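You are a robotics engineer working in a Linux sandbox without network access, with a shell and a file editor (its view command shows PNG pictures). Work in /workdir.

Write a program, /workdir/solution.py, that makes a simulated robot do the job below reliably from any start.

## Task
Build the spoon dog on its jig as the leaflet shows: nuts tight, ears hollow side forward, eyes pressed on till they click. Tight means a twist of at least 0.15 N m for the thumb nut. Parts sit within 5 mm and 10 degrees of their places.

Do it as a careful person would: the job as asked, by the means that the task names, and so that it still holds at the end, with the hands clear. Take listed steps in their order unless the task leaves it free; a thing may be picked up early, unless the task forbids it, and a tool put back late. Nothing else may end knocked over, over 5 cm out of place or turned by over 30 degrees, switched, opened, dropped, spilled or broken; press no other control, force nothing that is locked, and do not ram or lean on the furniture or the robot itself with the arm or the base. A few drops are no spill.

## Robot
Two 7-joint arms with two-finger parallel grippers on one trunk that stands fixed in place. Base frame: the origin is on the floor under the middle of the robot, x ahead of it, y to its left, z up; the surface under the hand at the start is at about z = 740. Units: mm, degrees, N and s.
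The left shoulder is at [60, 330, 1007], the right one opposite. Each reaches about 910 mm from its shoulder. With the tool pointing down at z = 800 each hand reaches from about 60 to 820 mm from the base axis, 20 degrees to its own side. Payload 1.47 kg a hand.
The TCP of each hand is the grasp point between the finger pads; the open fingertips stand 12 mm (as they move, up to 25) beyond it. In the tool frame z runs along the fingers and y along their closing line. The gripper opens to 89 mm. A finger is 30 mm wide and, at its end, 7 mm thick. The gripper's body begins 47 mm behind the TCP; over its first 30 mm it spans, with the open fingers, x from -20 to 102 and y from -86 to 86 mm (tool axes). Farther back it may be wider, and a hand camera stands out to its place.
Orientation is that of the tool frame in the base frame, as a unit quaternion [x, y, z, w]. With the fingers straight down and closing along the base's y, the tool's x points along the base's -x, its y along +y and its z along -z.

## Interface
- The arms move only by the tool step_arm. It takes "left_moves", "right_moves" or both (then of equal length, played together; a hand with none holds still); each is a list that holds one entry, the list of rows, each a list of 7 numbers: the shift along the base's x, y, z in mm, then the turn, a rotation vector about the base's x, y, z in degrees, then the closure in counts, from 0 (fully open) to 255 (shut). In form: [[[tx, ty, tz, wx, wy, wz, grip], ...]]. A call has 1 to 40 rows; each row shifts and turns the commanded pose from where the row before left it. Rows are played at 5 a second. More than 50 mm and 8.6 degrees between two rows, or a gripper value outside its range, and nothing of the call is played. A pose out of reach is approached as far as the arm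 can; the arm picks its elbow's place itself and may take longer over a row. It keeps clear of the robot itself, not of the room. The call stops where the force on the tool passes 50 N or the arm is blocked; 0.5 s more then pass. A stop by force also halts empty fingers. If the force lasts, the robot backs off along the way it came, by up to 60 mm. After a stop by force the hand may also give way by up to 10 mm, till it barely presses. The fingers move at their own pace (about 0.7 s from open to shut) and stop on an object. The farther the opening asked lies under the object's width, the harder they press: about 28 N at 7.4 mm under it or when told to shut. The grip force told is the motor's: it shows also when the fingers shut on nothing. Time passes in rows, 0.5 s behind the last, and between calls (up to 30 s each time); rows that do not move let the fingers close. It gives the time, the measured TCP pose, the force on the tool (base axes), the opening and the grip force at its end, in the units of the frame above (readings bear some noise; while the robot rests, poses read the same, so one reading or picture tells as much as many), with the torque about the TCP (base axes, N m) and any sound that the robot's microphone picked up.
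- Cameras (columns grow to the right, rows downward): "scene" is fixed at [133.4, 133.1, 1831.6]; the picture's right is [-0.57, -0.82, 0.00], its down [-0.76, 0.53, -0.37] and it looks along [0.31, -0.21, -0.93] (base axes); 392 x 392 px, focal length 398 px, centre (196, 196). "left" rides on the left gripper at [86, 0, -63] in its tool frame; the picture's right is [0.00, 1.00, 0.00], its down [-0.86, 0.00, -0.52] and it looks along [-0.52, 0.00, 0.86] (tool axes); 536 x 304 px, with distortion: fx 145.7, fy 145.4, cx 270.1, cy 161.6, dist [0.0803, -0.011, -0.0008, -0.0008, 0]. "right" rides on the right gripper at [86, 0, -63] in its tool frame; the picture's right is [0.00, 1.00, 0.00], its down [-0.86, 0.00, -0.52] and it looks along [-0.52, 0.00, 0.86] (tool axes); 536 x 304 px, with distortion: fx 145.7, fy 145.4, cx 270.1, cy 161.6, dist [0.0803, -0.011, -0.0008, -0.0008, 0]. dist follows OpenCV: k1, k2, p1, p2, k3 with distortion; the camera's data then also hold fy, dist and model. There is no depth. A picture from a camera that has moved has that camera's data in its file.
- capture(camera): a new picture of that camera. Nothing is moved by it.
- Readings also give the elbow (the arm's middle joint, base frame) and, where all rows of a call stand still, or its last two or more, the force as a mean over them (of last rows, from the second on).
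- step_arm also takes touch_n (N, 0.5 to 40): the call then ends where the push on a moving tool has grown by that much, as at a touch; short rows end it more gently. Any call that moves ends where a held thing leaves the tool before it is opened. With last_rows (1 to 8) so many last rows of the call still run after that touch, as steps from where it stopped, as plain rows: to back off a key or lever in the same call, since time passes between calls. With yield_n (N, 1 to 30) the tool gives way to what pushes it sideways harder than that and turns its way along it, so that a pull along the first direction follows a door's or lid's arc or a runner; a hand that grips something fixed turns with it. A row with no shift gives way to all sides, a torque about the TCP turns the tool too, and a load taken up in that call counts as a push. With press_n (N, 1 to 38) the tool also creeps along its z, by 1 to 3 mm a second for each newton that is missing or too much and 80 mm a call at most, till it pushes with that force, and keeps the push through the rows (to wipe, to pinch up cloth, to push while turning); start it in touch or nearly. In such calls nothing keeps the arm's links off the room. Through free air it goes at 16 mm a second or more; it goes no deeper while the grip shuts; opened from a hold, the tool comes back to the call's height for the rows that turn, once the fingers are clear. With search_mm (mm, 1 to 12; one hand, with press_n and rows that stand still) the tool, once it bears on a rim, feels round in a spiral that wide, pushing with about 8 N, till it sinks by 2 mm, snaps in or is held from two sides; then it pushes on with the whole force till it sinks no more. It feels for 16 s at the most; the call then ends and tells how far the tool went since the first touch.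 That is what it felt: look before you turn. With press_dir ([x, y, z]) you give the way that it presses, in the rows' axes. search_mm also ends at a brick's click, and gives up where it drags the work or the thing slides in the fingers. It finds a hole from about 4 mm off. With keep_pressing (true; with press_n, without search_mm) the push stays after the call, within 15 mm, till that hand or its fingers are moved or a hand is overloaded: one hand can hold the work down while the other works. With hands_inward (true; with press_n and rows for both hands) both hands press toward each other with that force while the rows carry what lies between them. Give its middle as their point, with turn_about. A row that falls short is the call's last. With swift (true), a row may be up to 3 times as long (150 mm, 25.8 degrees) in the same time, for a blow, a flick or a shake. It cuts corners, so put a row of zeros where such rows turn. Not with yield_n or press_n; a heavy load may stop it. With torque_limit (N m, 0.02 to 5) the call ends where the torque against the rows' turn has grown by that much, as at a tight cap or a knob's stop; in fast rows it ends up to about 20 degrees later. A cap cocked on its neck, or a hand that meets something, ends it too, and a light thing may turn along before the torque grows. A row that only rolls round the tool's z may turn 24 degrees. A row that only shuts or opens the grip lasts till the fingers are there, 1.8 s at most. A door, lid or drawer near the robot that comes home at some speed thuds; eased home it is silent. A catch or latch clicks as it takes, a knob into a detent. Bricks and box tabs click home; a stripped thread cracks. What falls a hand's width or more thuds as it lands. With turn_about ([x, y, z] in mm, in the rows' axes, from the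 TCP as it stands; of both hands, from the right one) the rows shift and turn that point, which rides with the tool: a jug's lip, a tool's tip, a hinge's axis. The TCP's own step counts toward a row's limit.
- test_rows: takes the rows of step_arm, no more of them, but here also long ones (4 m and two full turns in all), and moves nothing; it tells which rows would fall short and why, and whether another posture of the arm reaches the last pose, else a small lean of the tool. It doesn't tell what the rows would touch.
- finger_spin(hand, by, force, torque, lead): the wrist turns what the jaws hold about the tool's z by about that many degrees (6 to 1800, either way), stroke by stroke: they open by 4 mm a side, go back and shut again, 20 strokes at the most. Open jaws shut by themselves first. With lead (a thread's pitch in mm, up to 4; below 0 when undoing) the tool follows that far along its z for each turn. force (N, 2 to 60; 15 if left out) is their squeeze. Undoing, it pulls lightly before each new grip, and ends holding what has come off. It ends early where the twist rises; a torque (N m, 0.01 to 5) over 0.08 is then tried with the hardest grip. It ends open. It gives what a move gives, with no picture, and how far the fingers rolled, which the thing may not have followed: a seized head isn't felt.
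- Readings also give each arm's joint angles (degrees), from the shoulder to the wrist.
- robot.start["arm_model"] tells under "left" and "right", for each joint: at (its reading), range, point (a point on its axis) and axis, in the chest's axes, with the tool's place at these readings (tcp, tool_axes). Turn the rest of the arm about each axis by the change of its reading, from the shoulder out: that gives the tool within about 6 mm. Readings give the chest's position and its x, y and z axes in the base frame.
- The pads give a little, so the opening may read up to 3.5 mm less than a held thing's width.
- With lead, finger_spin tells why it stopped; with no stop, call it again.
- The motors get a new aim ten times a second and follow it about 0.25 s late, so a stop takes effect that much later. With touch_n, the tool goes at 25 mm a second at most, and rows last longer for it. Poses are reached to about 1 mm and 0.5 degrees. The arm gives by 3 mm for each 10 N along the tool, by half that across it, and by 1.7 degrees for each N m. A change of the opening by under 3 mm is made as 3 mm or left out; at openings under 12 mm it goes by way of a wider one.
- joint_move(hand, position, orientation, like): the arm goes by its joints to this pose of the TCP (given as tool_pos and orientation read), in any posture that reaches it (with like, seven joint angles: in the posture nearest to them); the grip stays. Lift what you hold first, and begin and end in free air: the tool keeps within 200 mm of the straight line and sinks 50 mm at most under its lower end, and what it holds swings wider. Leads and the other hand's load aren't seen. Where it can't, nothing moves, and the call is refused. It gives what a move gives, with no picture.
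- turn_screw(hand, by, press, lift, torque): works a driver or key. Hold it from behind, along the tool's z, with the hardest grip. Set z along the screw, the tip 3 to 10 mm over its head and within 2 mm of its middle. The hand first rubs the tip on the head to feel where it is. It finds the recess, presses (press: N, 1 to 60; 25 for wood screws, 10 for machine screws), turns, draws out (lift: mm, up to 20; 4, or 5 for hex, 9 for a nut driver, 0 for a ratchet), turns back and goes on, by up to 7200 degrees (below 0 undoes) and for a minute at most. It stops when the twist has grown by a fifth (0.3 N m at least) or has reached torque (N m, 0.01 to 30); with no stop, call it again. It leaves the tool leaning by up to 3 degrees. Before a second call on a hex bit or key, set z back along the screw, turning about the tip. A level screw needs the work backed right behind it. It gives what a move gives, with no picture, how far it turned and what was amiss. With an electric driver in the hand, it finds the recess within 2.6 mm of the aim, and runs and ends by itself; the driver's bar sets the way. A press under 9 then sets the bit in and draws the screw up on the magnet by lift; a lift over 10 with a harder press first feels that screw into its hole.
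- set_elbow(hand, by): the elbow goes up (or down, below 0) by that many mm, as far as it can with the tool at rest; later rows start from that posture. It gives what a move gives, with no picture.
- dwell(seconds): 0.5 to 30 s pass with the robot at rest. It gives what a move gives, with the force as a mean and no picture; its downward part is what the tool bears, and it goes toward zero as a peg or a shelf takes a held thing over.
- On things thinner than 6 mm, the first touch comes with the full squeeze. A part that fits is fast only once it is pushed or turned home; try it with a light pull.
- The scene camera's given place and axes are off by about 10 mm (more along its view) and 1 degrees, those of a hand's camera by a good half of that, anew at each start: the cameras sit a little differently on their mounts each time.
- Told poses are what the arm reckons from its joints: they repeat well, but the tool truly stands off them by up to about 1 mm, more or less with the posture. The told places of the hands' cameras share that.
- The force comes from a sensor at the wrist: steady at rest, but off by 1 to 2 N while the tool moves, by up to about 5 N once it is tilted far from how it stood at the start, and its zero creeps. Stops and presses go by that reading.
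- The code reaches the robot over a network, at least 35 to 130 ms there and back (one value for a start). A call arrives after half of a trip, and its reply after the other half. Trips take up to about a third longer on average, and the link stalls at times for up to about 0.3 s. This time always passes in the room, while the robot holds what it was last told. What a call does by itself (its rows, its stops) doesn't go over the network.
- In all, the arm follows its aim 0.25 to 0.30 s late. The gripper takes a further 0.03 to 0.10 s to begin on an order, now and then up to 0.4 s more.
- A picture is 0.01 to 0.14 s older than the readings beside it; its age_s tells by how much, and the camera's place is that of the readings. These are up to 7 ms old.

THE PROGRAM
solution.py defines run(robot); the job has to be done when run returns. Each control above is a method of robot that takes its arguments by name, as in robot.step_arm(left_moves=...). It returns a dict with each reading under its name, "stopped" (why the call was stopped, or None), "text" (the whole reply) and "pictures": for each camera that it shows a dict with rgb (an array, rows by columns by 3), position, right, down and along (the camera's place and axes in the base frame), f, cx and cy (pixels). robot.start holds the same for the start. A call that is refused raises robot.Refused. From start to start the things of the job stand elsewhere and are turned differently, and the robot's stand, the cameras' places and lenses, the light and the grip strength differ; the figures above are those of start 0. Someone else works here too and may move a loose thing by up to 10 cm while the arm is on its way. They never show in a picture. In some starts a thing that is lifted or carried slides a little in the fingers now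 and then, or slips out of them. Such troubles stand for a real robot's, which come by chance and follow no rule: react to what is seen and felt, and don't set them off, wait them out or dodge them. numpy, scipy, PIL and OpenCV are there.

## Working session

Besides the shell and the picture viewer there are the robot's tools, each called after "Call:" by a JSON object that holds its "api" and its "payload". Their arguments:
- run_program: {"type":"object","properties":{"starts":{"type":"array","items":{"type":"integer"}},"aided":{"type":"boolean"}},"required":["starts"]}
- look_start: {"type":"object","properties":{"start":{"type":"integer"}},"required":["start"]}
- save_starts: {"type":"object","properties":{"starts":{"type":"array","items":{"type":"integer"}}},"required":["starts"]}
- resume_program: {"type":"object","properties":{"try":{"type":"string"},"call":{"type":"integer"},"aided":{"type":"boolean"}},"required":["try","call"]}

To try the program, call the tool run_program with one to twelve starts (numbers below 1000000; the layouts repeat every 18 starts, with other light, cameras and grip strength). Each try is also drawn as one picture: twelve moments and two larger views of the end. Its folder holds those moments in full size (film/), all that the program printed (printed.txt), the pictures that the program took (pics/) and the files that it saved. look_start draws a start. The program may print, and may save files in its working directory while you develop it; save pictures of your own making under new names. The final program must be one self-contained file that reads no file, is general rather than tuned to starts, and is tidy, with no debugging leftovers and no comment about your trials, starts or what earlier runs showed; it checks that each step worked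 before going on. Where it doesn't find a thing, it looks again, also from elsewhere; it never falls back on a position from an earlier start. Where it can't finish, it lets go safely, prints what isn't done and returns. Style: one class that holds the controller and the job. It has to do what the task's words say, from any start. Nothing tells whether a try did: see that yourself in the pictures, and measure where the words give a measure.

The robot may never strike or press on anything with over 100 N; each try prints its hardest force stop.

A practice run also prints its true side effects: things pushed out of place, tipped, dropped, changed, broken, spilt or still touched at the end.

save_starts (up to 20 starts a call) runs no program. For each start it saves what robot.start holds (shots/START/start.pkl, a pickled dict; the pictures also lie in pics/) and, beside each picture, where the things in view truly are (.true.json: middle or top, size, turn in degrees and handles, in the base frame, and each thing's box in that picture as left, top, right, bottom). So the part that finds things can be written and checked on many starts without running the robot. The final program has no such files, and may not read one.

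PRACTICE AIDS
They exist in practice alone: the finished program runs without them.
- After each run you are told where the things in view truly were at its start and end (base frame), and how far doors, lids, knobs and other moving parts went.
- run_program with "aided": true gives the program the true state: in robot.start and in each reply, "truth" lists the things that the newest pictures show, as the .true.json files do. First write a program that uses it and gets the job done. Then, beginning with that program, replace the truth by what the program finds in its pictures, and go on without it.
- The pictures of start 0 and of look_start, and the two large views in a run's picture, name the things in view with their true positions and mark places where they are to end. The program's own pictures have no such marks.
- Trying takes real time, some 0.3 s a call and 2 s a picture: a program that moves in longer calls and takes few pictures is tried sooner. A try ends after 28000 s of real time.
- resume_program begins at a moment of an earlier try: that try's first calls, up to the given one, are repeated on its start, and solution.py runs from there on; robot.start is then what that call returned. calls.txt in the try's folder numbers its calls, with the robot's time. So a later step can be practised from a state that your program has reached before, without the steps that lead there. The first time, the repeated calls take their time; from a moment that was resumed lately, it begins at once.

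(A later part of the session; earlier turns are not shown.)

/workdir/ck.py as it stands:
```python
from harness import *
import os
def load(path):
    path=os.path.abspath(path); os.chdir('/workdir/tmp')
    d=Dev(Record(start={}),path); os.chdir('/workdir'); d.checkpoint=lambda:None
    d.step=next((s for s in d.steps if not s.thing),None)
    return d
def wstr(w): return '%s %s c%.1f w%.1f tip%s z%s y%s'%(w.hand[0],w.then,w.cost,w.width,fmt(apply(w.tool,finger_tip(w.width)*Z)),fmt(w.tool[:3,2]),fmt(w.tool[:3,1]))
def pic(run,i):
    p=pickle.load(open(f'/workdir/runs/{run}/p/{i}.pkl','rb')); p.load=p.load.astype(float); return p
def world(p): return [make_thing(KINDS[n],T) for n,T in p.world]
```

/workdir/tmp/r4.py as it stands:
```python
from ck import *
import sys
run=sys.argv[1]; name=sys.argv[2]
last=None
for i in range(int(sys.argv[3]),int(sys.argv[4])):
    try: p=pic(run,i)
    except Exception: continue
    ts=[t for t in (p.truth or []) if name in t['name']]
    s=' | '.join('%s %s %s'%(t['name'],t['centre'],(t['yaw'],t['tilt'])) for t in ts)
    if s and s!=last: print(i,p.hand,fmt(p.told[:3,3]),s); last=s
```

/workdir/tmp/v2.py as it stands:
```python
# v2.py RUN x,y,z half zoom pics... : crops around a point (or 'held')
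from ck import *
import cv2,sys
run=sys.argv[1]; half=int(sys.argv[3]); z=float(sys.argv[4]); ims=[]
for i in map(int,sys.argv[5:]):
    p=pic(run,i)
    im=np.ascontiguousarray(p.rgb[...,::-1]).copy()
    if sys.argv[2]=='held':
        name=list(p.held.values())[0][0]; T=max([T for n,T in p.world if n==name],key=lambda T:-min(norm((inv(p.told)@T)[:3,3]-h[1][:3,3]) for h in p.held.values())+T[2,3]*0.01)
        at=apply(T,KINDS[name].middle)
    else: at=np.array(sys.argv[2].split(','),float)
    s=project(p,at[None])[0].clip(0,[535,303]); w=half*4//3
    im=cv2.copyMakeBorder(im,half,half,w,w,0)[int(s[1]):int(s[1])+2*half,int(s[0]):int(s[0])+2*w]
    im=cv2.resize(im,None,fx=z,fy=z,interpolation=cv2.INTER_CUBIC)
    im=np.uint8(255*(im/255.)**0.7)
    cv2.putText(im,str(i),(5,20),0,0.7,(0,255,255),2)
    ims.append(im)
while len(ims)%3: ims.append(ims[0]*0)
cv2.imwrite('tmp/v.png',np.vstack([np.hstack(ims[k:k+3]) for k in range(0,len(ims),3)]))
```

```bash
cd /workdir; export OPENBLAS_NUM_THREADS=1 OMP_NUM_THREADS=1; pgrep -af mock; sed -n 1,30p runs/044_start85/log.txt | grep -v "route\|board\|elbow" | cut -c1-220; ./cl 044_start85 104 109 left | cut -c1-200;  ./py tmp/r4.py 044_start85 eye 0 45 | cut -c1-200 | head -8;  sed -n 127,175p runs/044_start85/log.txt | grep -v "route\|board\|elbow\|agree" | cut -c1-200
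```

```text
17473 timeout 560 python3 mock.py 1
[38 t61 c3 p14] calibration left 0.63 [0.8 -4.0 12.5 0.1 -0.4 0.2] [471 4.1 752] -90.04
[38 t61 c3 p14] calibration right 0.44 [-3.7 -4.3 15.6 -0.3 -0.2 -0.4] [471 4.0 752] -89.93
[65 t101 c21 p26] found ((left hind leg 0.59 [723 -325 795]) (nut 0.59 [251 -53.0 749]) (spine 0.58 [343 27.0 757]) (nut 0.54 [518 -113 761]) (right hind leg 0.53 [461 -299 791]) (nut 0.51 [389 -177 749]) (left front leg
[65 t101 c32 p26] found ()
[83 t166 c48 p35] found ((eye 0.47 [529 -372 747]))
[106 t233 c64 p44] found ((eye 0.30 [402 -93.0 747]))
[106 t233 c64 p44] ===== spine
[106 t233 c65 p44] way nut left set down 0.51 width 23.00 tip [0.0 7.0 6.2] z [0.0 -0.0 -1.0] leans (0 0)
[107 t251 c65 p44] tight left -0.03 [0.0 49.2] 796.83
[108 t252 c65 p44] blocked travel the left hand didn't get where it was sent: stopped in row 3 (left hand): the force on the tool changed by as much as was asked; the commanded pose now lies on the row's line, as far alo
[108 t252 c65 p44] TROUBLE the left hand didn't get where it was sent: stopped in row 3 (left hand): the force on the tool changed by as much as was asked; the commanded pose now lies on the row's line, as far along as t
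[108 t252 c66 p44] way nut right set down 0.66 width 23.00 tip [0.0 7.0 6.2] z [0.0 -0.0 -1.0] leans (0 0)
[108 t252 c67 p44] tight left 0.78 [0.0 59.8] 580.63
[117 t269 c67 p47] locate nut 0.54 was 0.54 [0.5 -1.4 -0.7 -0.4 0.0 -0.1]
[119 t273 c67 p47] at grasp nut [0.1 -0.6 -0.2]
[120 t274 c67 p47] closed 23.50 for 23.00 (-0.40 0.40 0.00)
[120 t274 c67 p47] lift 0 3.77 3.77 12.00
[121 t276 c67 p47] way nut right set down 0.00 width 23.00 tip [0.1 6.9 6.4] z [0.0 -0.0 -1.0] leans (0)
[126 t287 c68 p49] watch [-4.0 7.7 5.0] 138.75 own [6.4 -3.7 6.8]
[129 t300 c70 p50] watch [-8.3 2.6 5.0] 181.29 own [6.4 -3.7 6.8]
[130 t306 c70 p50] in hand nut 0 0 0.54 230 [0.7 -0.0 -1.4] [-0.4 2.0 -0.3]
[130 t306 c70 p50]    truth [0.7 0.7 0.6] tilt 2.19 1
[132 t310 c70 p50] set down nut [-0.3 0.6 -0.4]
104 step_arm {} " tool_pos: [352.5, 466.6, 1087.3] ft_force: [0.0, -0.1, -0.2] finger_gap: 88.8
105 step_arm {} " tool_pos: [462.7, 122.2, 866.3] ft_force: [-0.6, 0.4, -1.4] finger_gap: 88.8
107 step_arm {} " tool_pos: [468.4, 119.3, 867.4] ft_force: [12.4, -7.8, -6.0] finger_gap: 33.2
108 step_arm {'touch_n': 12} " tool_pos: [469.2, 118.4, 869.7] ft_force: [1.9, -2.3, 0.6] finger_gap: 31.3 stopped in row 3 (left hand): the force on the tool changed by as much as was asked; the comm

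109 step_arm {'touch_n': 12} " tool_pos: [470.3, 117.3, 928.1] ft_force: [-0.6, 0.6, -1.2] finger_gap: 30.8
0 left [370 90.7 1070] bead eye [404.0, -455.0, 746.0] (-139.0, 0)
6 right [451 -72.7 912] bead eye [528.0, -373.0, 746.0] (-6.0, 0)
7 right [403 -21.9 911] bead eye [404.0, -455.0, 746.0] (-139.0, 0)
29 right [525 -349 820] bead eye [528.0, -373.0, 746.0] (-6.0, 0)
32 right [504 -416 836] bead eye [404.0, -455.0, 746.0] (-139.0, 0)
[318 t725 c118 p108] ===== left hind leg
[318 t725 c126 p108] way left hind leg right mount 6.91 width 15.70 tip [5.2 9.1 111] z [0.3 0.4 -0.9] leans (30 30)
[324 t742 c126 p111] locate left hind leg 0.53 was 0.59 [0.6 0.1 0.7 0.0 -0.2 0.4]
[326 t745 c126 p111] at grasp left hind leg [0.1 0.4 -0.0]
[327 t746 c126 p111] closed 15.90 for 15.70 (0.10 0.30 -0.30)
[327 t746 c126 p111] lift 0 8.68 8.68 9.67
[328 t748 c126 p111] --- mount
[335 t765 c128 p114] align spine 0.46 900 [0.9 2.1 0.5 0.1 0.0 -0.9]
[337 t770 c128 p115] watch [7.3 6.1 3.1] 220.55 own [-6.0 3.1 7.4]
[339 t773 c129 p116] watch [1.7 9.4 3.0] 221.11 own [-6.0 3.1 7.4]
[340 t777 c129 p116] in hand left hind leg 0 0 0.51 1314 [0.9 0.1 -0.1] [0.7 -0.5 0.7]
[340 t777 c129 p116]    truth [0.3 -0.9 0.2] tilt 0.69 1
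[343 t785 c129 p116]   peck [0.0 0.0] [0.1 0.1 15.0]
[343 t785 c129 p116]   in after 1 left hind leg [0.1 0.1 15.0]
[344 t788 c129 p116]   down [0.6 0.4 -0.9] True (-0.40 0.40 0.10)
[350 t795 c129 p118] inspect left hind leg 0.42 376 [1.3 0.2 -1.2] [-0.0 -0.1 0.6]
[356 t806 c130 p121] inspect left hind leg 0.37 888 [0.7 0.3 -0.6] [-0.1 -0.4 0.8]
[364 t816 c131 p125] absent? spacer 0.36 0.55 2 31
[364 t816 c131 p125] absent? eye 0.08 0.30 4 38
[364 t816 c133 p125] found ((left hind leg 0.49 [450 -79.0 808]))
[364 t816 c137 p125] found ()
[370 t835 c142 p128] closely left hind leg 0.49 0.43 [450 -78.8 808] up [0.0 0.0 1.0] moved 0.89
[370 t835 c142 p128]    truth [0.6 -0.8 1.3] tilt 0.53 0
[370 t835 c142 p128] TROUBLE the left hind leg has come off
[370 t835 c142 p128] way left hind leg left mount 4.95 width 15.70 tip [-8.1 8.1 105] z [-0.0 0.0 -1.0] leans (1 0)
[378 t857 c142 p131] locate left hind leg 0.52 was 0.43 [-1.0 0.5 -2.0 -0.1 0.3 0.3]
[380 t860 c142 p131] at grasp left hind leg [-1.1 -0.1 0.6]
[381 t861 c142 p131] closed 14.90 for 15.70 (0.20 -0.20 -0.60)
[381 t861 c142 p131] lift 0 0.39 0.39 9.11
[382 t864 c142 p131] --- mount
[383 t866 c143 p131] tight left 6.68 [74.2 87.3] 87.27
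[389 t870 c143 p134] align spine 0.60 1090 [-1.3 0.0 -0.2 0.0 -0.0 0.9]
[390 t872 c144 p134] blocked travel no clear way for the right hand
[390 t872 c146 p134] blocked travel no clear way for the right hand
[394 t884 c148 p135] watch [-6.3 5.7 5.4] 129.38 own [-2.0 -4.4 8.8]
[399 t897 c148 p136] watch [6.8 -5.2 5.2] 166.53 own [-2.0 -4.4 8.8]
[400 t900 c149 p136] in hand left hind leg 0 0 0.53 1299 [-0.1 0.1 -0.0] [-0.2 -0.0 -0.3]
[400 t900 c149 p136]    truth [1.5 0.7 -0.4] tilt 0.01 0
```

```bash
cd /workdir; export OPENBLAS_NUM_THREADS=1 OMP_NUM_THREADS=1; ./py tmp/r4.py 044_start85 eye 240 292 | cut -c1-150 | grep "40[0-9]" | head; sed -n 443,512p runs/044_start85/log.txt | grep -v "route\|board\|elbow\|agree\|absent" | cut -c1-200;  ./py tmp/v2.py 044_start85 404,-455,746 45 3.3 14 15 16 17 18 19 30 31 32
```

```text
240 right [310 -19.6 891] bead eye [404.0, -455.0, 746.0] (-139.0, 0)
254 right [445 -404 904] bead eye [404.0, -455.0, 746.0] (-139.0, 0)
262 right [366 -486 836] bead eye [404.0, -455.0, 746.0] (-139.0, 0)
271 right [367 -487 836] bead eye [404.0, -455.0, 746.0] (-139.0, 0)
274 right [424 -469 820] bead eye [404.0, -455.0, 746.0] (-139.0, 0)
[838 t2266 c244 p240] ===== right eye
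[849 t2283 c250 p244] found ()
[849 t2283 c250 p244] tight left 2.33 [0.0 18.7] 356.01
[875 t2322 c261 p256] found ()
[893 t2369 c274 p265] found ()
[911 t2423 c288 p274] found ((eye 0.30 [405 -455 747]))
[917 t2451 c291 p277] closely eye 0.30 0.39 [405 -455 747] up [0.0 -0.0 1.0] moved 0.22
[917 t2451 c291 p277]    truth [1.0 0.2 0.5] tilt 0.06 0
[917 t2451 c291 p277] way eye right mount 3.76 width 11.60 tip [0.0 11.5 2.2] z [0.0 -0.0 -1.0] leans (0 3)
[923 t2463 c292 p280] locate eye 0.46 was 0.39 [0.0 -0.7 0.0 0.0 0.1 -0.1]
[925 t2466 c292 p280] at grasp eye [0.0 -0.1 -0.3]
[926 t2467 c292 p280] closed 11.60 for 11.60 (0.20 0.10 1.30)
[926 t2467 c292 p280] lift 0 8.04 8.04 12.00
[927 t2468 c292 p280] --- mount
[933 t2480 c293 p283] align skull 0.49 687 [-0.3 -1.2 -1.2 -2.9 1.2 0.1]
[933 t2480 c296 p283] blocked travel no clear way for the left hand
[937 t2494 c297 p284] watch [-6.3 -5.9 4.9] 176.98 own [4.7 5.7 6.7]
[941 t2502 c298 p285] watch [-7.9 -2.9 5.3] 105.65 own [4.7 5.7 6.7]
[941 t2502 c298 p285] unwind left [394 76.4 887] [-26.2 -9.2 86.8 147 -73.1 53.2 138]
[943 t2504 c298 p285] tight left -35.40 [35.9 189] 188.72
[944 t2510 c298 p285]   raised False [404 80.6 1025] [-1.2 -30.5 55.8 142 -47.0 51.0 139]
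[946 t2512 c298 p285]   raised True [405 81.0 1070] [27.6 -22.6 30.8 137 -56.7 64.5 148]
[946 t2512 c299 p285] blocked travel no clear way for the left hand
[946 t2512 c299 p285] TROUBLE no clear way for the left hand
[946 t2512 c300 p285] --- mount
[946 t2512 c301 p285] blocked travel no clear way for the left hand
[946 t2512 c301 p285] TROUBLE no clear way for the left hand
[946 t2512 c306 p285] way eye right set down 7.24 width 11.60 tip [0.0 11.5 2.5] z [0.0 -0.0 -1.0] leans (0)
[946 t2512 c308 p285] blocked travel no clear way for the left hand
[946 t2512 c308 p285] TROUBLE no clear way for the left hand
[946 t2512 c313 p285] way eye right set down 7.24 width 11.60 tip [0.0 11.5 2.5] z [0.0 -0.0 -1.0] leans (0)
[946 t2512 c314 p285] tight left -40.30 [0.0 224] 864.94
[954 t2557 c316 p287] watch [6.9 5.2 5.0] 249.41 own [-6.6 3.8 6.5]
[956 t2560 c317 p288] watch [6.9 5.2 5.0] 249.46 own [-6.6 3.8 6.5]
[959 t2565 c317 p288]   first fit 0.22
[959 t2565 c318 p288] in hand eye 21 30 0.22 28 [-0.4 0.3 -0.0] [0.2 -0.1 0.0]
[959 t2565 c318 p288] TROUBLE the eye can't be made out in the fingers
[963 t2574 c319 p288] TROUBLE the eye was put down
[972 t2589 c321 p292] found ((eye 0.65 [325 36.0 747]))
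[978 t2602 c323 p295] closely eye 0.65 0.74 [325 35.7 747] up [-0.0 0.0 1.0] moved 0.56
[978 t2602 c323 p295]    truth [0.2 0.7 0.5] tilt 0.09 0
[978 t2602 c324 p295] way eye left mount 4.18 width 11.60 tip [0.0 11.5 2.2] z [0.0 -0.0 -1.0] leans (0 0)
[985 t2613 c324 p298] locate eye 0.81 was 0.74 [0.1 -0.3 0.1 0.1 0.0 0.4]
[987 t2616 c324 p298] at grasp eye [-0.8 0.6 0.3]
[988 t2617 c324 p298] closed 11.60 for 11.60 (0.20 0.50 -0.30)
```

View /workdir/tmp/v.png

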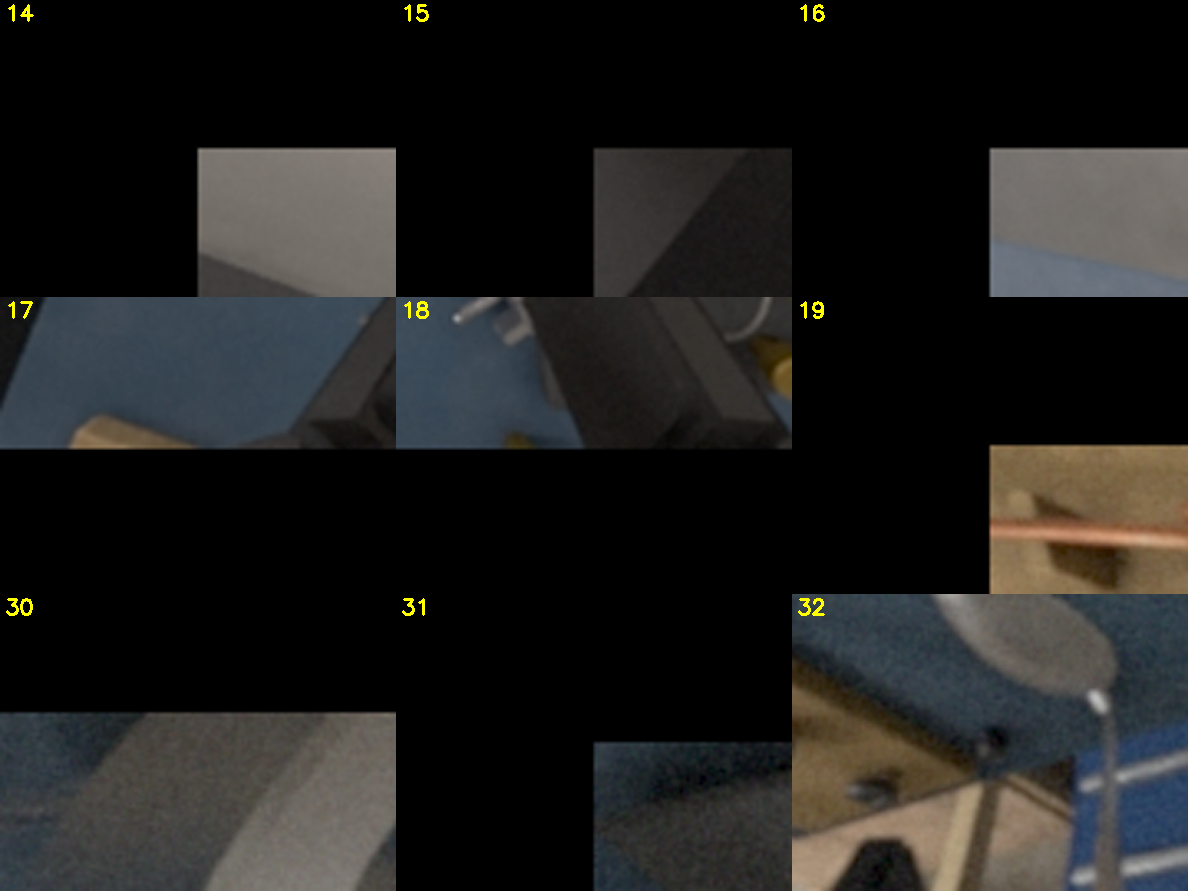

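```bash
cd /workdir; export OPENBLAS_NUM_THREADS=1 OMP_NUM_THREADS=1; cat tmp/mock1.txt | tail -5; grep -h "calibration" runs/0{28,33,35,40,44}_start*/log.txt | awk '{print $7}' | sort -n | tr '\n' ' '; echo; grep -h " inspect " runs/0{33,35,40,44}_start*/log.txt | sed 's/.*inspect //' | sed -E 's/^([a-z ]+) ([0-9.-]+) .*/\2 \1/' | sort -n | head -40 | tr '\n' ';'; echo; grep -h " tight " runs/0{35,40,44}_start*/log.txt | awk '$7<-5' | wc -l; sed -n 60,175p src/e_fit.py
```

```text
MOCK t1274 contact left ear 0.4
MOCK t1276 placed left ear
MOCK t1334 contact right ear 0.3
MOCK t1335 placed right ear
The spoon dog is built.
0.36 0.44 0.45 0.48 0.50 0.51 0.51 0.52 0.52 0.53 0.54 0.54 0.55 0.56 0.56 0.56 0.57 0.58 0.58 0.58 0.58 0.58 0.58 0.58 0.59 0.59 0.59 0.59 0.60 0.60 0.60 0.61 0.61 0.61 0.62 0.62 0.62 0.62 0.62 0.62 0.62 0.62 0.63 0.63 0.63 0.63 0.63 0.63 0.64 0.64 0.64 0.64 0.65 0.65 0.65 0.65 0.65 0.65 0.65 0.65 0.66 0.66 0.66 0.66 0.66 0.66 0.66 0.66 0.66 0.66 0.66 0.66 0.66 0.67 0.67 0.67 0.67 0.67 0.67 0.67 0.67 0.67 0.68 0.68 0.68 0.68 0.68 0.69 0.69 0.69 0.69 0.69 0.69 0.69 0.69 0.69 0.70 0.70 0.71 0.71 0.71 0.72 0.72 0.72 0.72 0.72 0.73 0.73 0.73 0.74 0.74 0.77 
0.00 right ear;0.05 tail;0.15 tail;0.26 left ear;0.26 left ear;0.28 right ear;0.28 right ear;0.33 tail;0.37 left hind leg;0.39 right hind leg;0.41 right ear;0.41 shoulder spacer;0.42 left ear;0.42 left hind leg;0.43 tail;0.44 skull;0.44 tail;0.45 left ear;0.45 right hind leg;0.45 right hind leg;0.46 skull;0.46 tail;0.46 tail;0.47 left front leg;0.47 right ear;0.47 shoulder spacer;0.47 tail;0.48 hip spacer;0.48 left hind leg;0.48 shoulder nut;0.48 tail;0.49 left ear;0.49 left hind leg;0.49 right front leg;0.49 right hind leg;0.49 right hind leg;0.50 hip nut;0.50 hip spacer;0.50 left front leg;0.50 left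 front leg;
28

def sample(image, spots, how=cv2.INTER_LINEAR):
    spots = np.asarray(spots, np.float32)
    return cv2.remap(image, spots[..., 0], spots[..., 1], how, borderMode=cv2.BORDER_REPLICATE)


def hidden(points, faces):
    """Which points lie behind any of the triangles, all given in a camera's axes."""
    behind = np.zeros(len(points), bool)
    normal = np.cross(faces[:, 1] - faces[:, 0], faces[:, 2] - faces[:, 0])
    level = (normal * faces[:, 0]).sum(1)
    front = (level < 0) & (faces[..., 2].min(1) > 5)
    if not len(points) or not front.any():
        return behind
    faces, normal, level = faces[front], normal[front], level[front]
    corners, flat = faces[..., :2] / faces[..., 2:], points[:, :2] / points[:, 2:]
    low, high = corners.min(1), corners.max(1)
    for group in np.array_split(np.arange(len(points)), len(points) // 150 + 1):
        spots = flat[group]
        near = np.flatnonzero(((low <= spots.max(0)) & (high >= spots.min(0))).all(1))
        i, j = np.nonzero((spots[:, :1] >= low[near, 0]) & (spots[:, :1] <= high[near, 0])
                          & (spots[:, 1:] >= low[near, 1]) & (spots[:, 1:] <= high[near, 1]))
        i, j = group[i], near[j]
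        a = corners[j] - flat[i, None]
        b = np.roll(a, -1, 1)
        covered = (a[..., 0] * b[..., 1] - a[..., 1] * b[..., 0] <= 0).all(1)
        behind[i[covered & ((normal[j] * points[i]).sum(1) < level[j])]] = True
    return behind


def outline(picture, mesh, T, spacing=2.0):
    """Points along the edges of a mesh that face a camera, in the camera's axes."""
    seen = inv(camera(picture)) @ T
    facing = (mesh.sides * (inv(seen)[:3, 3] - mesh.edges[:, :1])).sum(2) > 0
    rim = facing[:, 0] != facing[:, 1]
    crease = facing.all(1) & (((mesh.sides[:, 0] * mesh.sides[:, 1]).sum(1) < 0.75) | mesh.painted)
    chosen = np.flatnonzero(rim | crease)
    ends = apply(seen, mesh.edges[chosen])
    length = norm(np.diff(unit(ends), axis=1))[:, 0] * picture.focal[0] / spacing
    stops = np.arange(0.5, length.sum())
    edge = np.searchsorted(np.cumsum(length), stops)
    share = ((np.cumsum(length)[edge] - stops) / length[edge])[:, None]
    points = ends[edge, 0] * share + ends[edge, 1] * (1 - share)
    keep = in_frame(picture, pixels(picture, points), 2)
    edge = edge[keep]
    return Record(points=points[keep], along=unit(ends[edge, 1] - ends[edge, 0]), share=share[keep],
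                  outward=unit(mesh.sides[chosen[edge]].sum(1)) @ seen[:3, :3].T, edge=chosen[edge],
                  rim=rim[chosen[edge]], painted=mesh.painted[chosen[edge]])


def some(record, keep):
    return Record(**{key: value[keep] for key, value in vars(record).items()})


def edge_marks(picture, marks, reach):
    """Adds to points on a model's edges the picture's edges within reach (pixels) across them."""
    spots = pixels(picture, marks.points)
    slope = np.stack([pixels(picture, marks.points + 0.01 * axis) - spots for axis in (X, Y, Z)], 1) / 0.01
    along = unit((marks.along[..., None] * slope).sum(1))
    across = along[:, ::-1] * [1, -1]
    marks.gain = (slope * across[:, None]).sum(2)
    steps = np.arange(-reach - 2, reach + 2.01, PROFILE_STEP)
    line = spots[:, None] + across[:, None] * steps[:, None]
    image = picture.rgb.astype(np.float32)
    left, middle, right = (cv2.GaussianBlur(sample(image, line + along[:, None] * side, cv2.INTER_CUBIC), (5, 1), 1.0)
                           for side in (-1, 0, 1))
    colour = (left + middle + right) / 3
    rise = norm(colour[:, 4:-2] - colour[:, 2:-4])
    slant = norm(right - left)[:, 3:-3] / 2
    light = colour.sum(2)
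    ridge = (light[:, 3:-3] - np.maximum(light[:, 6:], light[:, :-6])).clip(0) / 3
    line_height = (2 * light[:, 3:-3] - light[:, 6:] - light[:, :-6]).clip(0)
    height = np.where(marks.painted[:, None], line_height, rise)
    strength = np.where(marks.painted[:, None], ridge, (rise - slant).clip(0))[:, 1:-1] ** 2
    before, top, after = height[:, :-2], height[:, 1:-1], height[:, 2:]
    peak = (top > before) & (top >= after)
    marks.offset = steps[4:-4] + PROFILE_STEP * peak * (before - after) / (2 * (before + after - 2 * top) - 1e-6)
    marks.strength = peak * strength / (strength + (2.5 * picture.grain + 2) ** 2)
    return marks


def observe(picture, body, faces, reach, spacing=2.0):
    """The marks of a body's edges that the triangles (in the camera's axes) don't hide."""
    marks = outline(picture, body.mesh, body.pose, spacing)
    marks = some(marks, ~hidden(marks.points + 0.2 * marks.outward, faces))
    return edge_marks(picture, marks, reach) if len(marks.points) else None


def screens(picture, bodies, pads=True):
    """The triangles of the bodies and of the camera's own fingers and their load, in the camera's axes."""
    view = inv(camera(picture))
    faces = [apply(view @ body.pose, body.mesh.faces) for body in bodies]
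    riding = np.concatenate([finger_screen(picture.gap, pads), picture.load])
    return np.concatenate(faces + [apply(inv(picture.mounts[picture.hand]), riding)])


def leverage(marks, frame):
    """How far marks move across their edges for a small shift and turn of this frame."""
    gain = marks.gain @ frame[:3, :3]
    return np.hstack([gain, np.cross(apply(inv(frame), marks.points), gain)])


def agreement(marks, moves=0.0, width=0.8):
    """For each mark, how well a picture edge lies where the mark is moved to (0 to 1)."""
    miss = (marks.offset - np.reshape(moves, (-1, 1))) / width
    return marks.strength * np.exp(-0.5 * miss * miss)


def best_guess(found, jacobian, doubt):
    """Searches the changes that `doubt` allows for the one that puts most marks on picture edges."""
    chance = np.random.default_rng(0)
    scaled = (jacobian * doubt / PROFILE_STEP).astype(np.float32)
    peaks = np.pad(found.strength, ((0, 0), (1, 1))).astype(np.float32)
    rows = np.arange(len(peaks)) * peaks.shape[1]
    typical = np.sqrt((scaled ** 2).sum(1).mean())
    guesses = np.zeros((1, len(doubt)))
```

```bash
cd /workdir; export OPENBLAS_NUM_THREADS=1 OMP_NUM_THREADS=1; sed -n 1,58p src/e_fit.py; cat > tmp/t3.py <<'E'
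from ck import *
import glob,re
out=[]
for r in sorted(glob.glob('/workdir/runs/0[34]*_start*')):
    try: L=[l for l in open(r+'/log.txt') if 'calibration' in l]
    except Exception: continue
    run=r.split('/')[-1]
    for l in L:
        w=l.split(); hand=w[5]
        try: ps=[p for p in (pic(run,i) for i in range(6,14)) if p.hand==hand]
        except Exception: continue
        g=[p.rgb.astype(float).mean(2) for p in ps]
        sharp=np.mean([np.percentile(np.abs(np.diff(x,axis=1)),99.7)/x.mean() for x in g])
        out.append((float(w[6]),run,hand,round(np.mean([p.grain for p in ps]),2),round(np.mean([x.mean() for x in g])),round(sharp,2)))
out.sort()
for o in out[:12]+out[12::8]: print(*o)
E
./py tmp/t3.py; cat harness.py; cat tmp/x7.py | head -30; cat tmp/mk.sh
```

```text
# ---------------------------------------------------------------- pictures

MOUNT = pose(np.column_stack([Y, [-0.8563, 0, -0.5165], [-0.5165, 0, 0.8563]]), [86.0, 0.0, -63.3])
TOOL_DOUBT = np.array([0.5] * 3 + [np.radians(0.1)] * 3)
PROFILE_STEP = 0.5


def make_picture(shot, hand, gap, mounts):
    """A hand camera's picture. `mounts` holds each camera's true pose on its tool, `slack` the tool's
    true pose in the told one."""
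    axes = Rotation.from_matrix(np.column_stack([shot["right"], shot["down"], shot["along"]])).as_matrix()
    rgb = np.ascontiguousarray(shot["rgb"])
    soft = cv2.GaussianBlur(rgb.astype(np.float32), (0, 0), 0.7)
    grain = float(np.median(norm(soft[::3, 2::3][:, :170] - soft[::3, :-2:3][:, :170]))) / 2
    return Record(hand=hand, rgb=rgb, grain=grain, gap=gap, mounts=mounts, slack=np.eye(4), load=np.zeros((0, 3, 3)),
                  told=pose(axes, shot["position"]) @ inv(MOUNT), focal=np.array([shot["f"], shot["fy"]]),
                  centre=np.array([shot["cx"], shot["cy"]]) - 0.5, dist=np.array(shot["dist"], float))


def camera(picture):
    return picture.told @ picture.slack @ picture.mounts[picture.hand]


def pixels(picture, points):
    """Where points in the camera's axes show in its picture; far outside it where they can't."""
    depth = np.maximum(points[..., 2], 1e-3)
    x, y = points[..., 0] / depth, points[..., 1] / depth
    out = x * x + y * y
    unseen = (out > 4.5) | (depth < 15)
    out = np.minimum(out, 4.5)
    k1, k2, p1, p2 = picture.dist[:4].tolist()
    radial = 1 + out * (k1 + k2 * out)
    spots = np.stack([x * radial + 2 * p1 * x * y + p2 * (out + 2 * x * x),
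                      y * radial + 2 * p2 * x * y + p1 * (out + 2 * y * y)], -1)
    spots *= picture.focal
    spots += picture.centre
    spots[unseen] = -1000
    return spots


def project(picture, points):
    return pixels(picture, apply(inv(camera(picture)), points))


def in_frame(picture, spots, border=0):
    height, width = picture.rgb.shape[:2]
    x, y = spots[..., 0], spots[..., 1]
    return (x >= border) & (y >= border) & (x <= width - 1 - border) & (y <= height - 1 - border)


def rays(picture, spots):
    """The directions, in the base frame, in which the camera looks through these pixels."""
    (fx, fy), (cx, cy) = picture.focal, picture.centre
    matrix = np.array([[fx, 0, cx], [0, fy, cy], [0, 0, 1]])
    flat = cv2.undistortPoints(np.asarray(spots, float).reshape(-1, 1, 2), matrix, picture.dist)[:, 0]
    return unit(np.column_stack([flat, np.ones(len(flat))])) @ camera(picture)[:3, :3].T
0.36 044_start81 left 1.46 49 0.48
0.44 044_start85 right 1.82 67 0.44
0.45 040_start68 left 1.79 69 0.43
0.5 035_start53 right 1.7 76 0.44
0.51 035_start59 left 1.66 89 0.43
0.51 040_start68 right 1.56 72 0.48
0.52 035_start55 right 1.49 89 0.4
0.53 033_start40 right 1.71 74 0.51
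0.54 033_start42 right 1.66 90 0.42
0.54 035_start59 right 1.89 97 0.45
0.55 044_start77 right 1.15 84 0.46
0.56 033_start37 right 0.79 62 0.47
0.56 044_start77 left 1.04 66 0.6
0.59 040_start73 right 1.24 94 0.47
0.62 040_start73 left 1.18 80 0.57
0.63 040_start70 left 1.23 83 0.56
0.65 035_start54 left 1.09 77 0.59
0.66 035_start50 left 1.54 83 0.7
0.67 030_start28 left 0.95 107 0.46
0.68 033_start44 right 1.24 77 0.65
0.69 035_start57 left 1.16 103 0.63
0.7 044_start84 right 0.87 74 0.68
0.73 033_start48 left 0.88 79 0.94
import sys,pickle,time,traceback,os
sys.path.insert(0,'/workdir')
from dog import *
np.set_printoptions(precision=1,suppress=True,linewidth=200)
KINDS={k.name:k for k in (JIG,LEAFLET,SPOON_BOARD,FITTINGS_BOARD,SPINE,*LEGS.values(),NUT,EYE,SPACER,TAIL,TONGUE,SKULL,EAR)}
def fmt(x):
    if isinstance(x,(float,np.floating)): return '%.2f'%x
    if isinstance(x,np.ndarray): return '['+' '.join('%.1f'%v if abs(v)<100 else '%.0f'%v for v in x.ravel())+']'
    if isinstance(x,(list,tuple)): return '('+' '.join(fmt(v) for v in x)+')'
    return str(x)
class Dev(SpoonDog):
    def __init__(s,robot,resume=None):
        s.log=open('log.txt','w',buffering=1); s.pics=[]; s.tag=''; s.n=0; s.np=0; s.start=robot.start; s.resumed=bool(resume); s.last=False
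        if resume:
            c=pickle.load(open(resume,'rb')); now=dict(robot.start); robot.start={**c['start'],**now}; s.start=robot.start
        super().__init__(robot)
        if resume:
            s.n=c['n']; s.mounts.update(c['mounts']); s.grip=c['grip']; s.unexplored=0.0; s.readings={**c['readings'],**now}
            for name,extra in c['things']:
                t=make_thing(KINDS[name],np.eye(4)); vars(t).update(extra); s.things.append(t)
            s.jig=s.things[0]
            for h,i in c['held'].items(): s.held[h]=None if i is None else s.things[i]
            for st,i in zip(s.steps,c['done']): st.thing=None if i is None else s.things[i]; st.fast=i is not None
    def checkpoint(s):
        ix=lambda t:s.things.index(t) if t in s.things else None
        pickle.dump(dict(n=s.n,start={k:v for k,v in s.start.items() if k in('arm_model','chest position')},mounts=s.mounts,grip=s.grip,
          readings={k:v for k,v in s.readings.items() if k not in('pictures',)},
          things=[(t.name,{k:v for k,v in vars(t).items() if k not in vars(t.kind) and k!='kind'}) for t in s.things],
          held={h:ix(t) for h,t in s.held.items()},done=[ix(st.thing) for st in s.steps]),open(f'c{s.n}.pkl','wb'))
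    def note(s,*w):
        if w[0]=="route" and w[2]<=24 and w[3]!="none": return
        if w[0]=="absent?" and not (w[4]>1 and w[5]>12 and w[2]<0.36) or w[0]=="  first fit" and w[1]>0.5: return
        print('[%d t%.0f c%.0f p%d]'%(s.n,s.readings['clock'],time.process_time(),s.np),*[fmt(x) for x in w],file=s.log)
    def call(s,control,**a):
        s.n+=1
        r=super().call(control,**a)
        s.truth=r.get('truth')
        if r.get('stopped') and 'touch_n' not in a: s.note('stopped',control,r['stopped'])
        if 'left_tool_pos' in r or 'right_tool_pos' in r:
            with open('calls.log','a') as f: print(s.n,control,{k:v for k,v in a.items() if not k.endswith('_moves')},repr(r.get('text'))[:1500],file=f)
        return r
    def picture(s,hand):
        p=super().picture(hand); q=Record(**vars(p)); q.n=s.n; q.truth=s.truth; q.tag=s.tag; q.world=[(t.name,t.pose.copy()) for t in s.things]; q.load=q.load.astype(np.float16)
        q.held={h:(t.name,t.in_hand.copy()) for h,t in s.held.items() if t}
        os.makedirs('p',exist_ok=True); pickle.dump(q,open(f'p/{s.np}.pkl','wb')); s.np+=1; return p
    def do(s,step):
        if s.resumed and step.thing and step.fast and not s.last: return
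        s.checkpoint(); s.note('=====',step.name); s.tag=step.name
        return super().do(step)
    def prepare(s):
        if not s.resumed: super().prepare()
    def last_look(s):
        s.last=True; s.checkpoint(); s.note('===== last look'); super().last_look()
    def measure_hold(s,hand,*a):
        r=super().measure_hold(hand,*a); s.versus(s.held[hand]); return r
    def look_closely(s,thing):
        super().look_closely(thing); s.versus(thing)
    def versus(s,t):
        tr=[x for x in (s.truth or []) if t.name.split()[-1] in x['name'] and 'board' not in x['name']] if isinstance(s.truth,list) else []
        if tr:
            x=min(tr,key=lambda x:norm(middle_of(t)-x['centre'])); s.note('   truth',middle_of(t)-x['centre'],'tilt',angle(t.pose[:3,2],Z),x.get('tilt'))
    def plan(s,things,step):
        s.checkpoint()
        return super().plan(things,step)
    def mount(s,step,way):
        s.checkpoint(); s.note('--- mount')
        return super().mount(step,way)
def guarded(d,f):
    try: f(d)
    except Exception: print(traceback.format_exc()[-160:]); d.note(traceback.format_exc())
    import resource; d.note('END',resource.getrusage(resource.RUSAGE_SELF).ru_maxrss//1024,'MB')
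def _logged(name):
    def f(s,*a,**k):
        try: return getattr(SpoonDog,name)(s,*a,**k)
        except Blocked as t: s.note('blocked',name,t); raise
    setattr(Dev,name,f)
for _n in ('look_at','travel'): _logged(_n)
from harness import *
def go(d):
    d.unexplored=0.0
    for h in HANDS: d.move_joints(h,forward(d.arms[h],REST_POSTURE[None])[0][0],REST_POSTURE)
    h='left'
    q=np.array([-6.1,-10.1,15.7,169,117.8,51.7,-159.3]); d.move_joints(h,forward(d.arms[h],q[None])[0][0],q)
    T=d.tool(h)
    for tools,st in (([T,T@shift(0,0,-70),shift(0,0,200)@T],42),([T,shift(30,-30,40)@T],20),([T,shift(30,-30,40)@T,forward(d.arms[h],REST_POSTURE[None])[0][0]],150),([T,shift(900,0,0)@T],100)):
        t=time.time(); c=d.readings['clock']
        r=d.robot.test_rows(left_moves=[rows_along(tools,0,st,8 if st<100 else 30)])
        print('%.1f'%(time.time()-t),{k:v for k,v in r.items() if k!='text'},repr(r['text'])[:700])
    print(d.call('dwell',seconds=0.5)['clock']-c)
#!/bin/bash
# mk.sh module checkpoint mode
cat > /workdir/solution.py <<EOT
import sys
sys.path.insert(0,'/workdir'); sys.path.insert(0,'/workdir/tmp')
RESUME='/workdir/runs/$2.pkl'
def run(robot):
    from harness import Dev,guarded
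    import $1
    guarded(Dev(robot,RESUME),lambda d:$1.go(d,'$3'))
EOT
```

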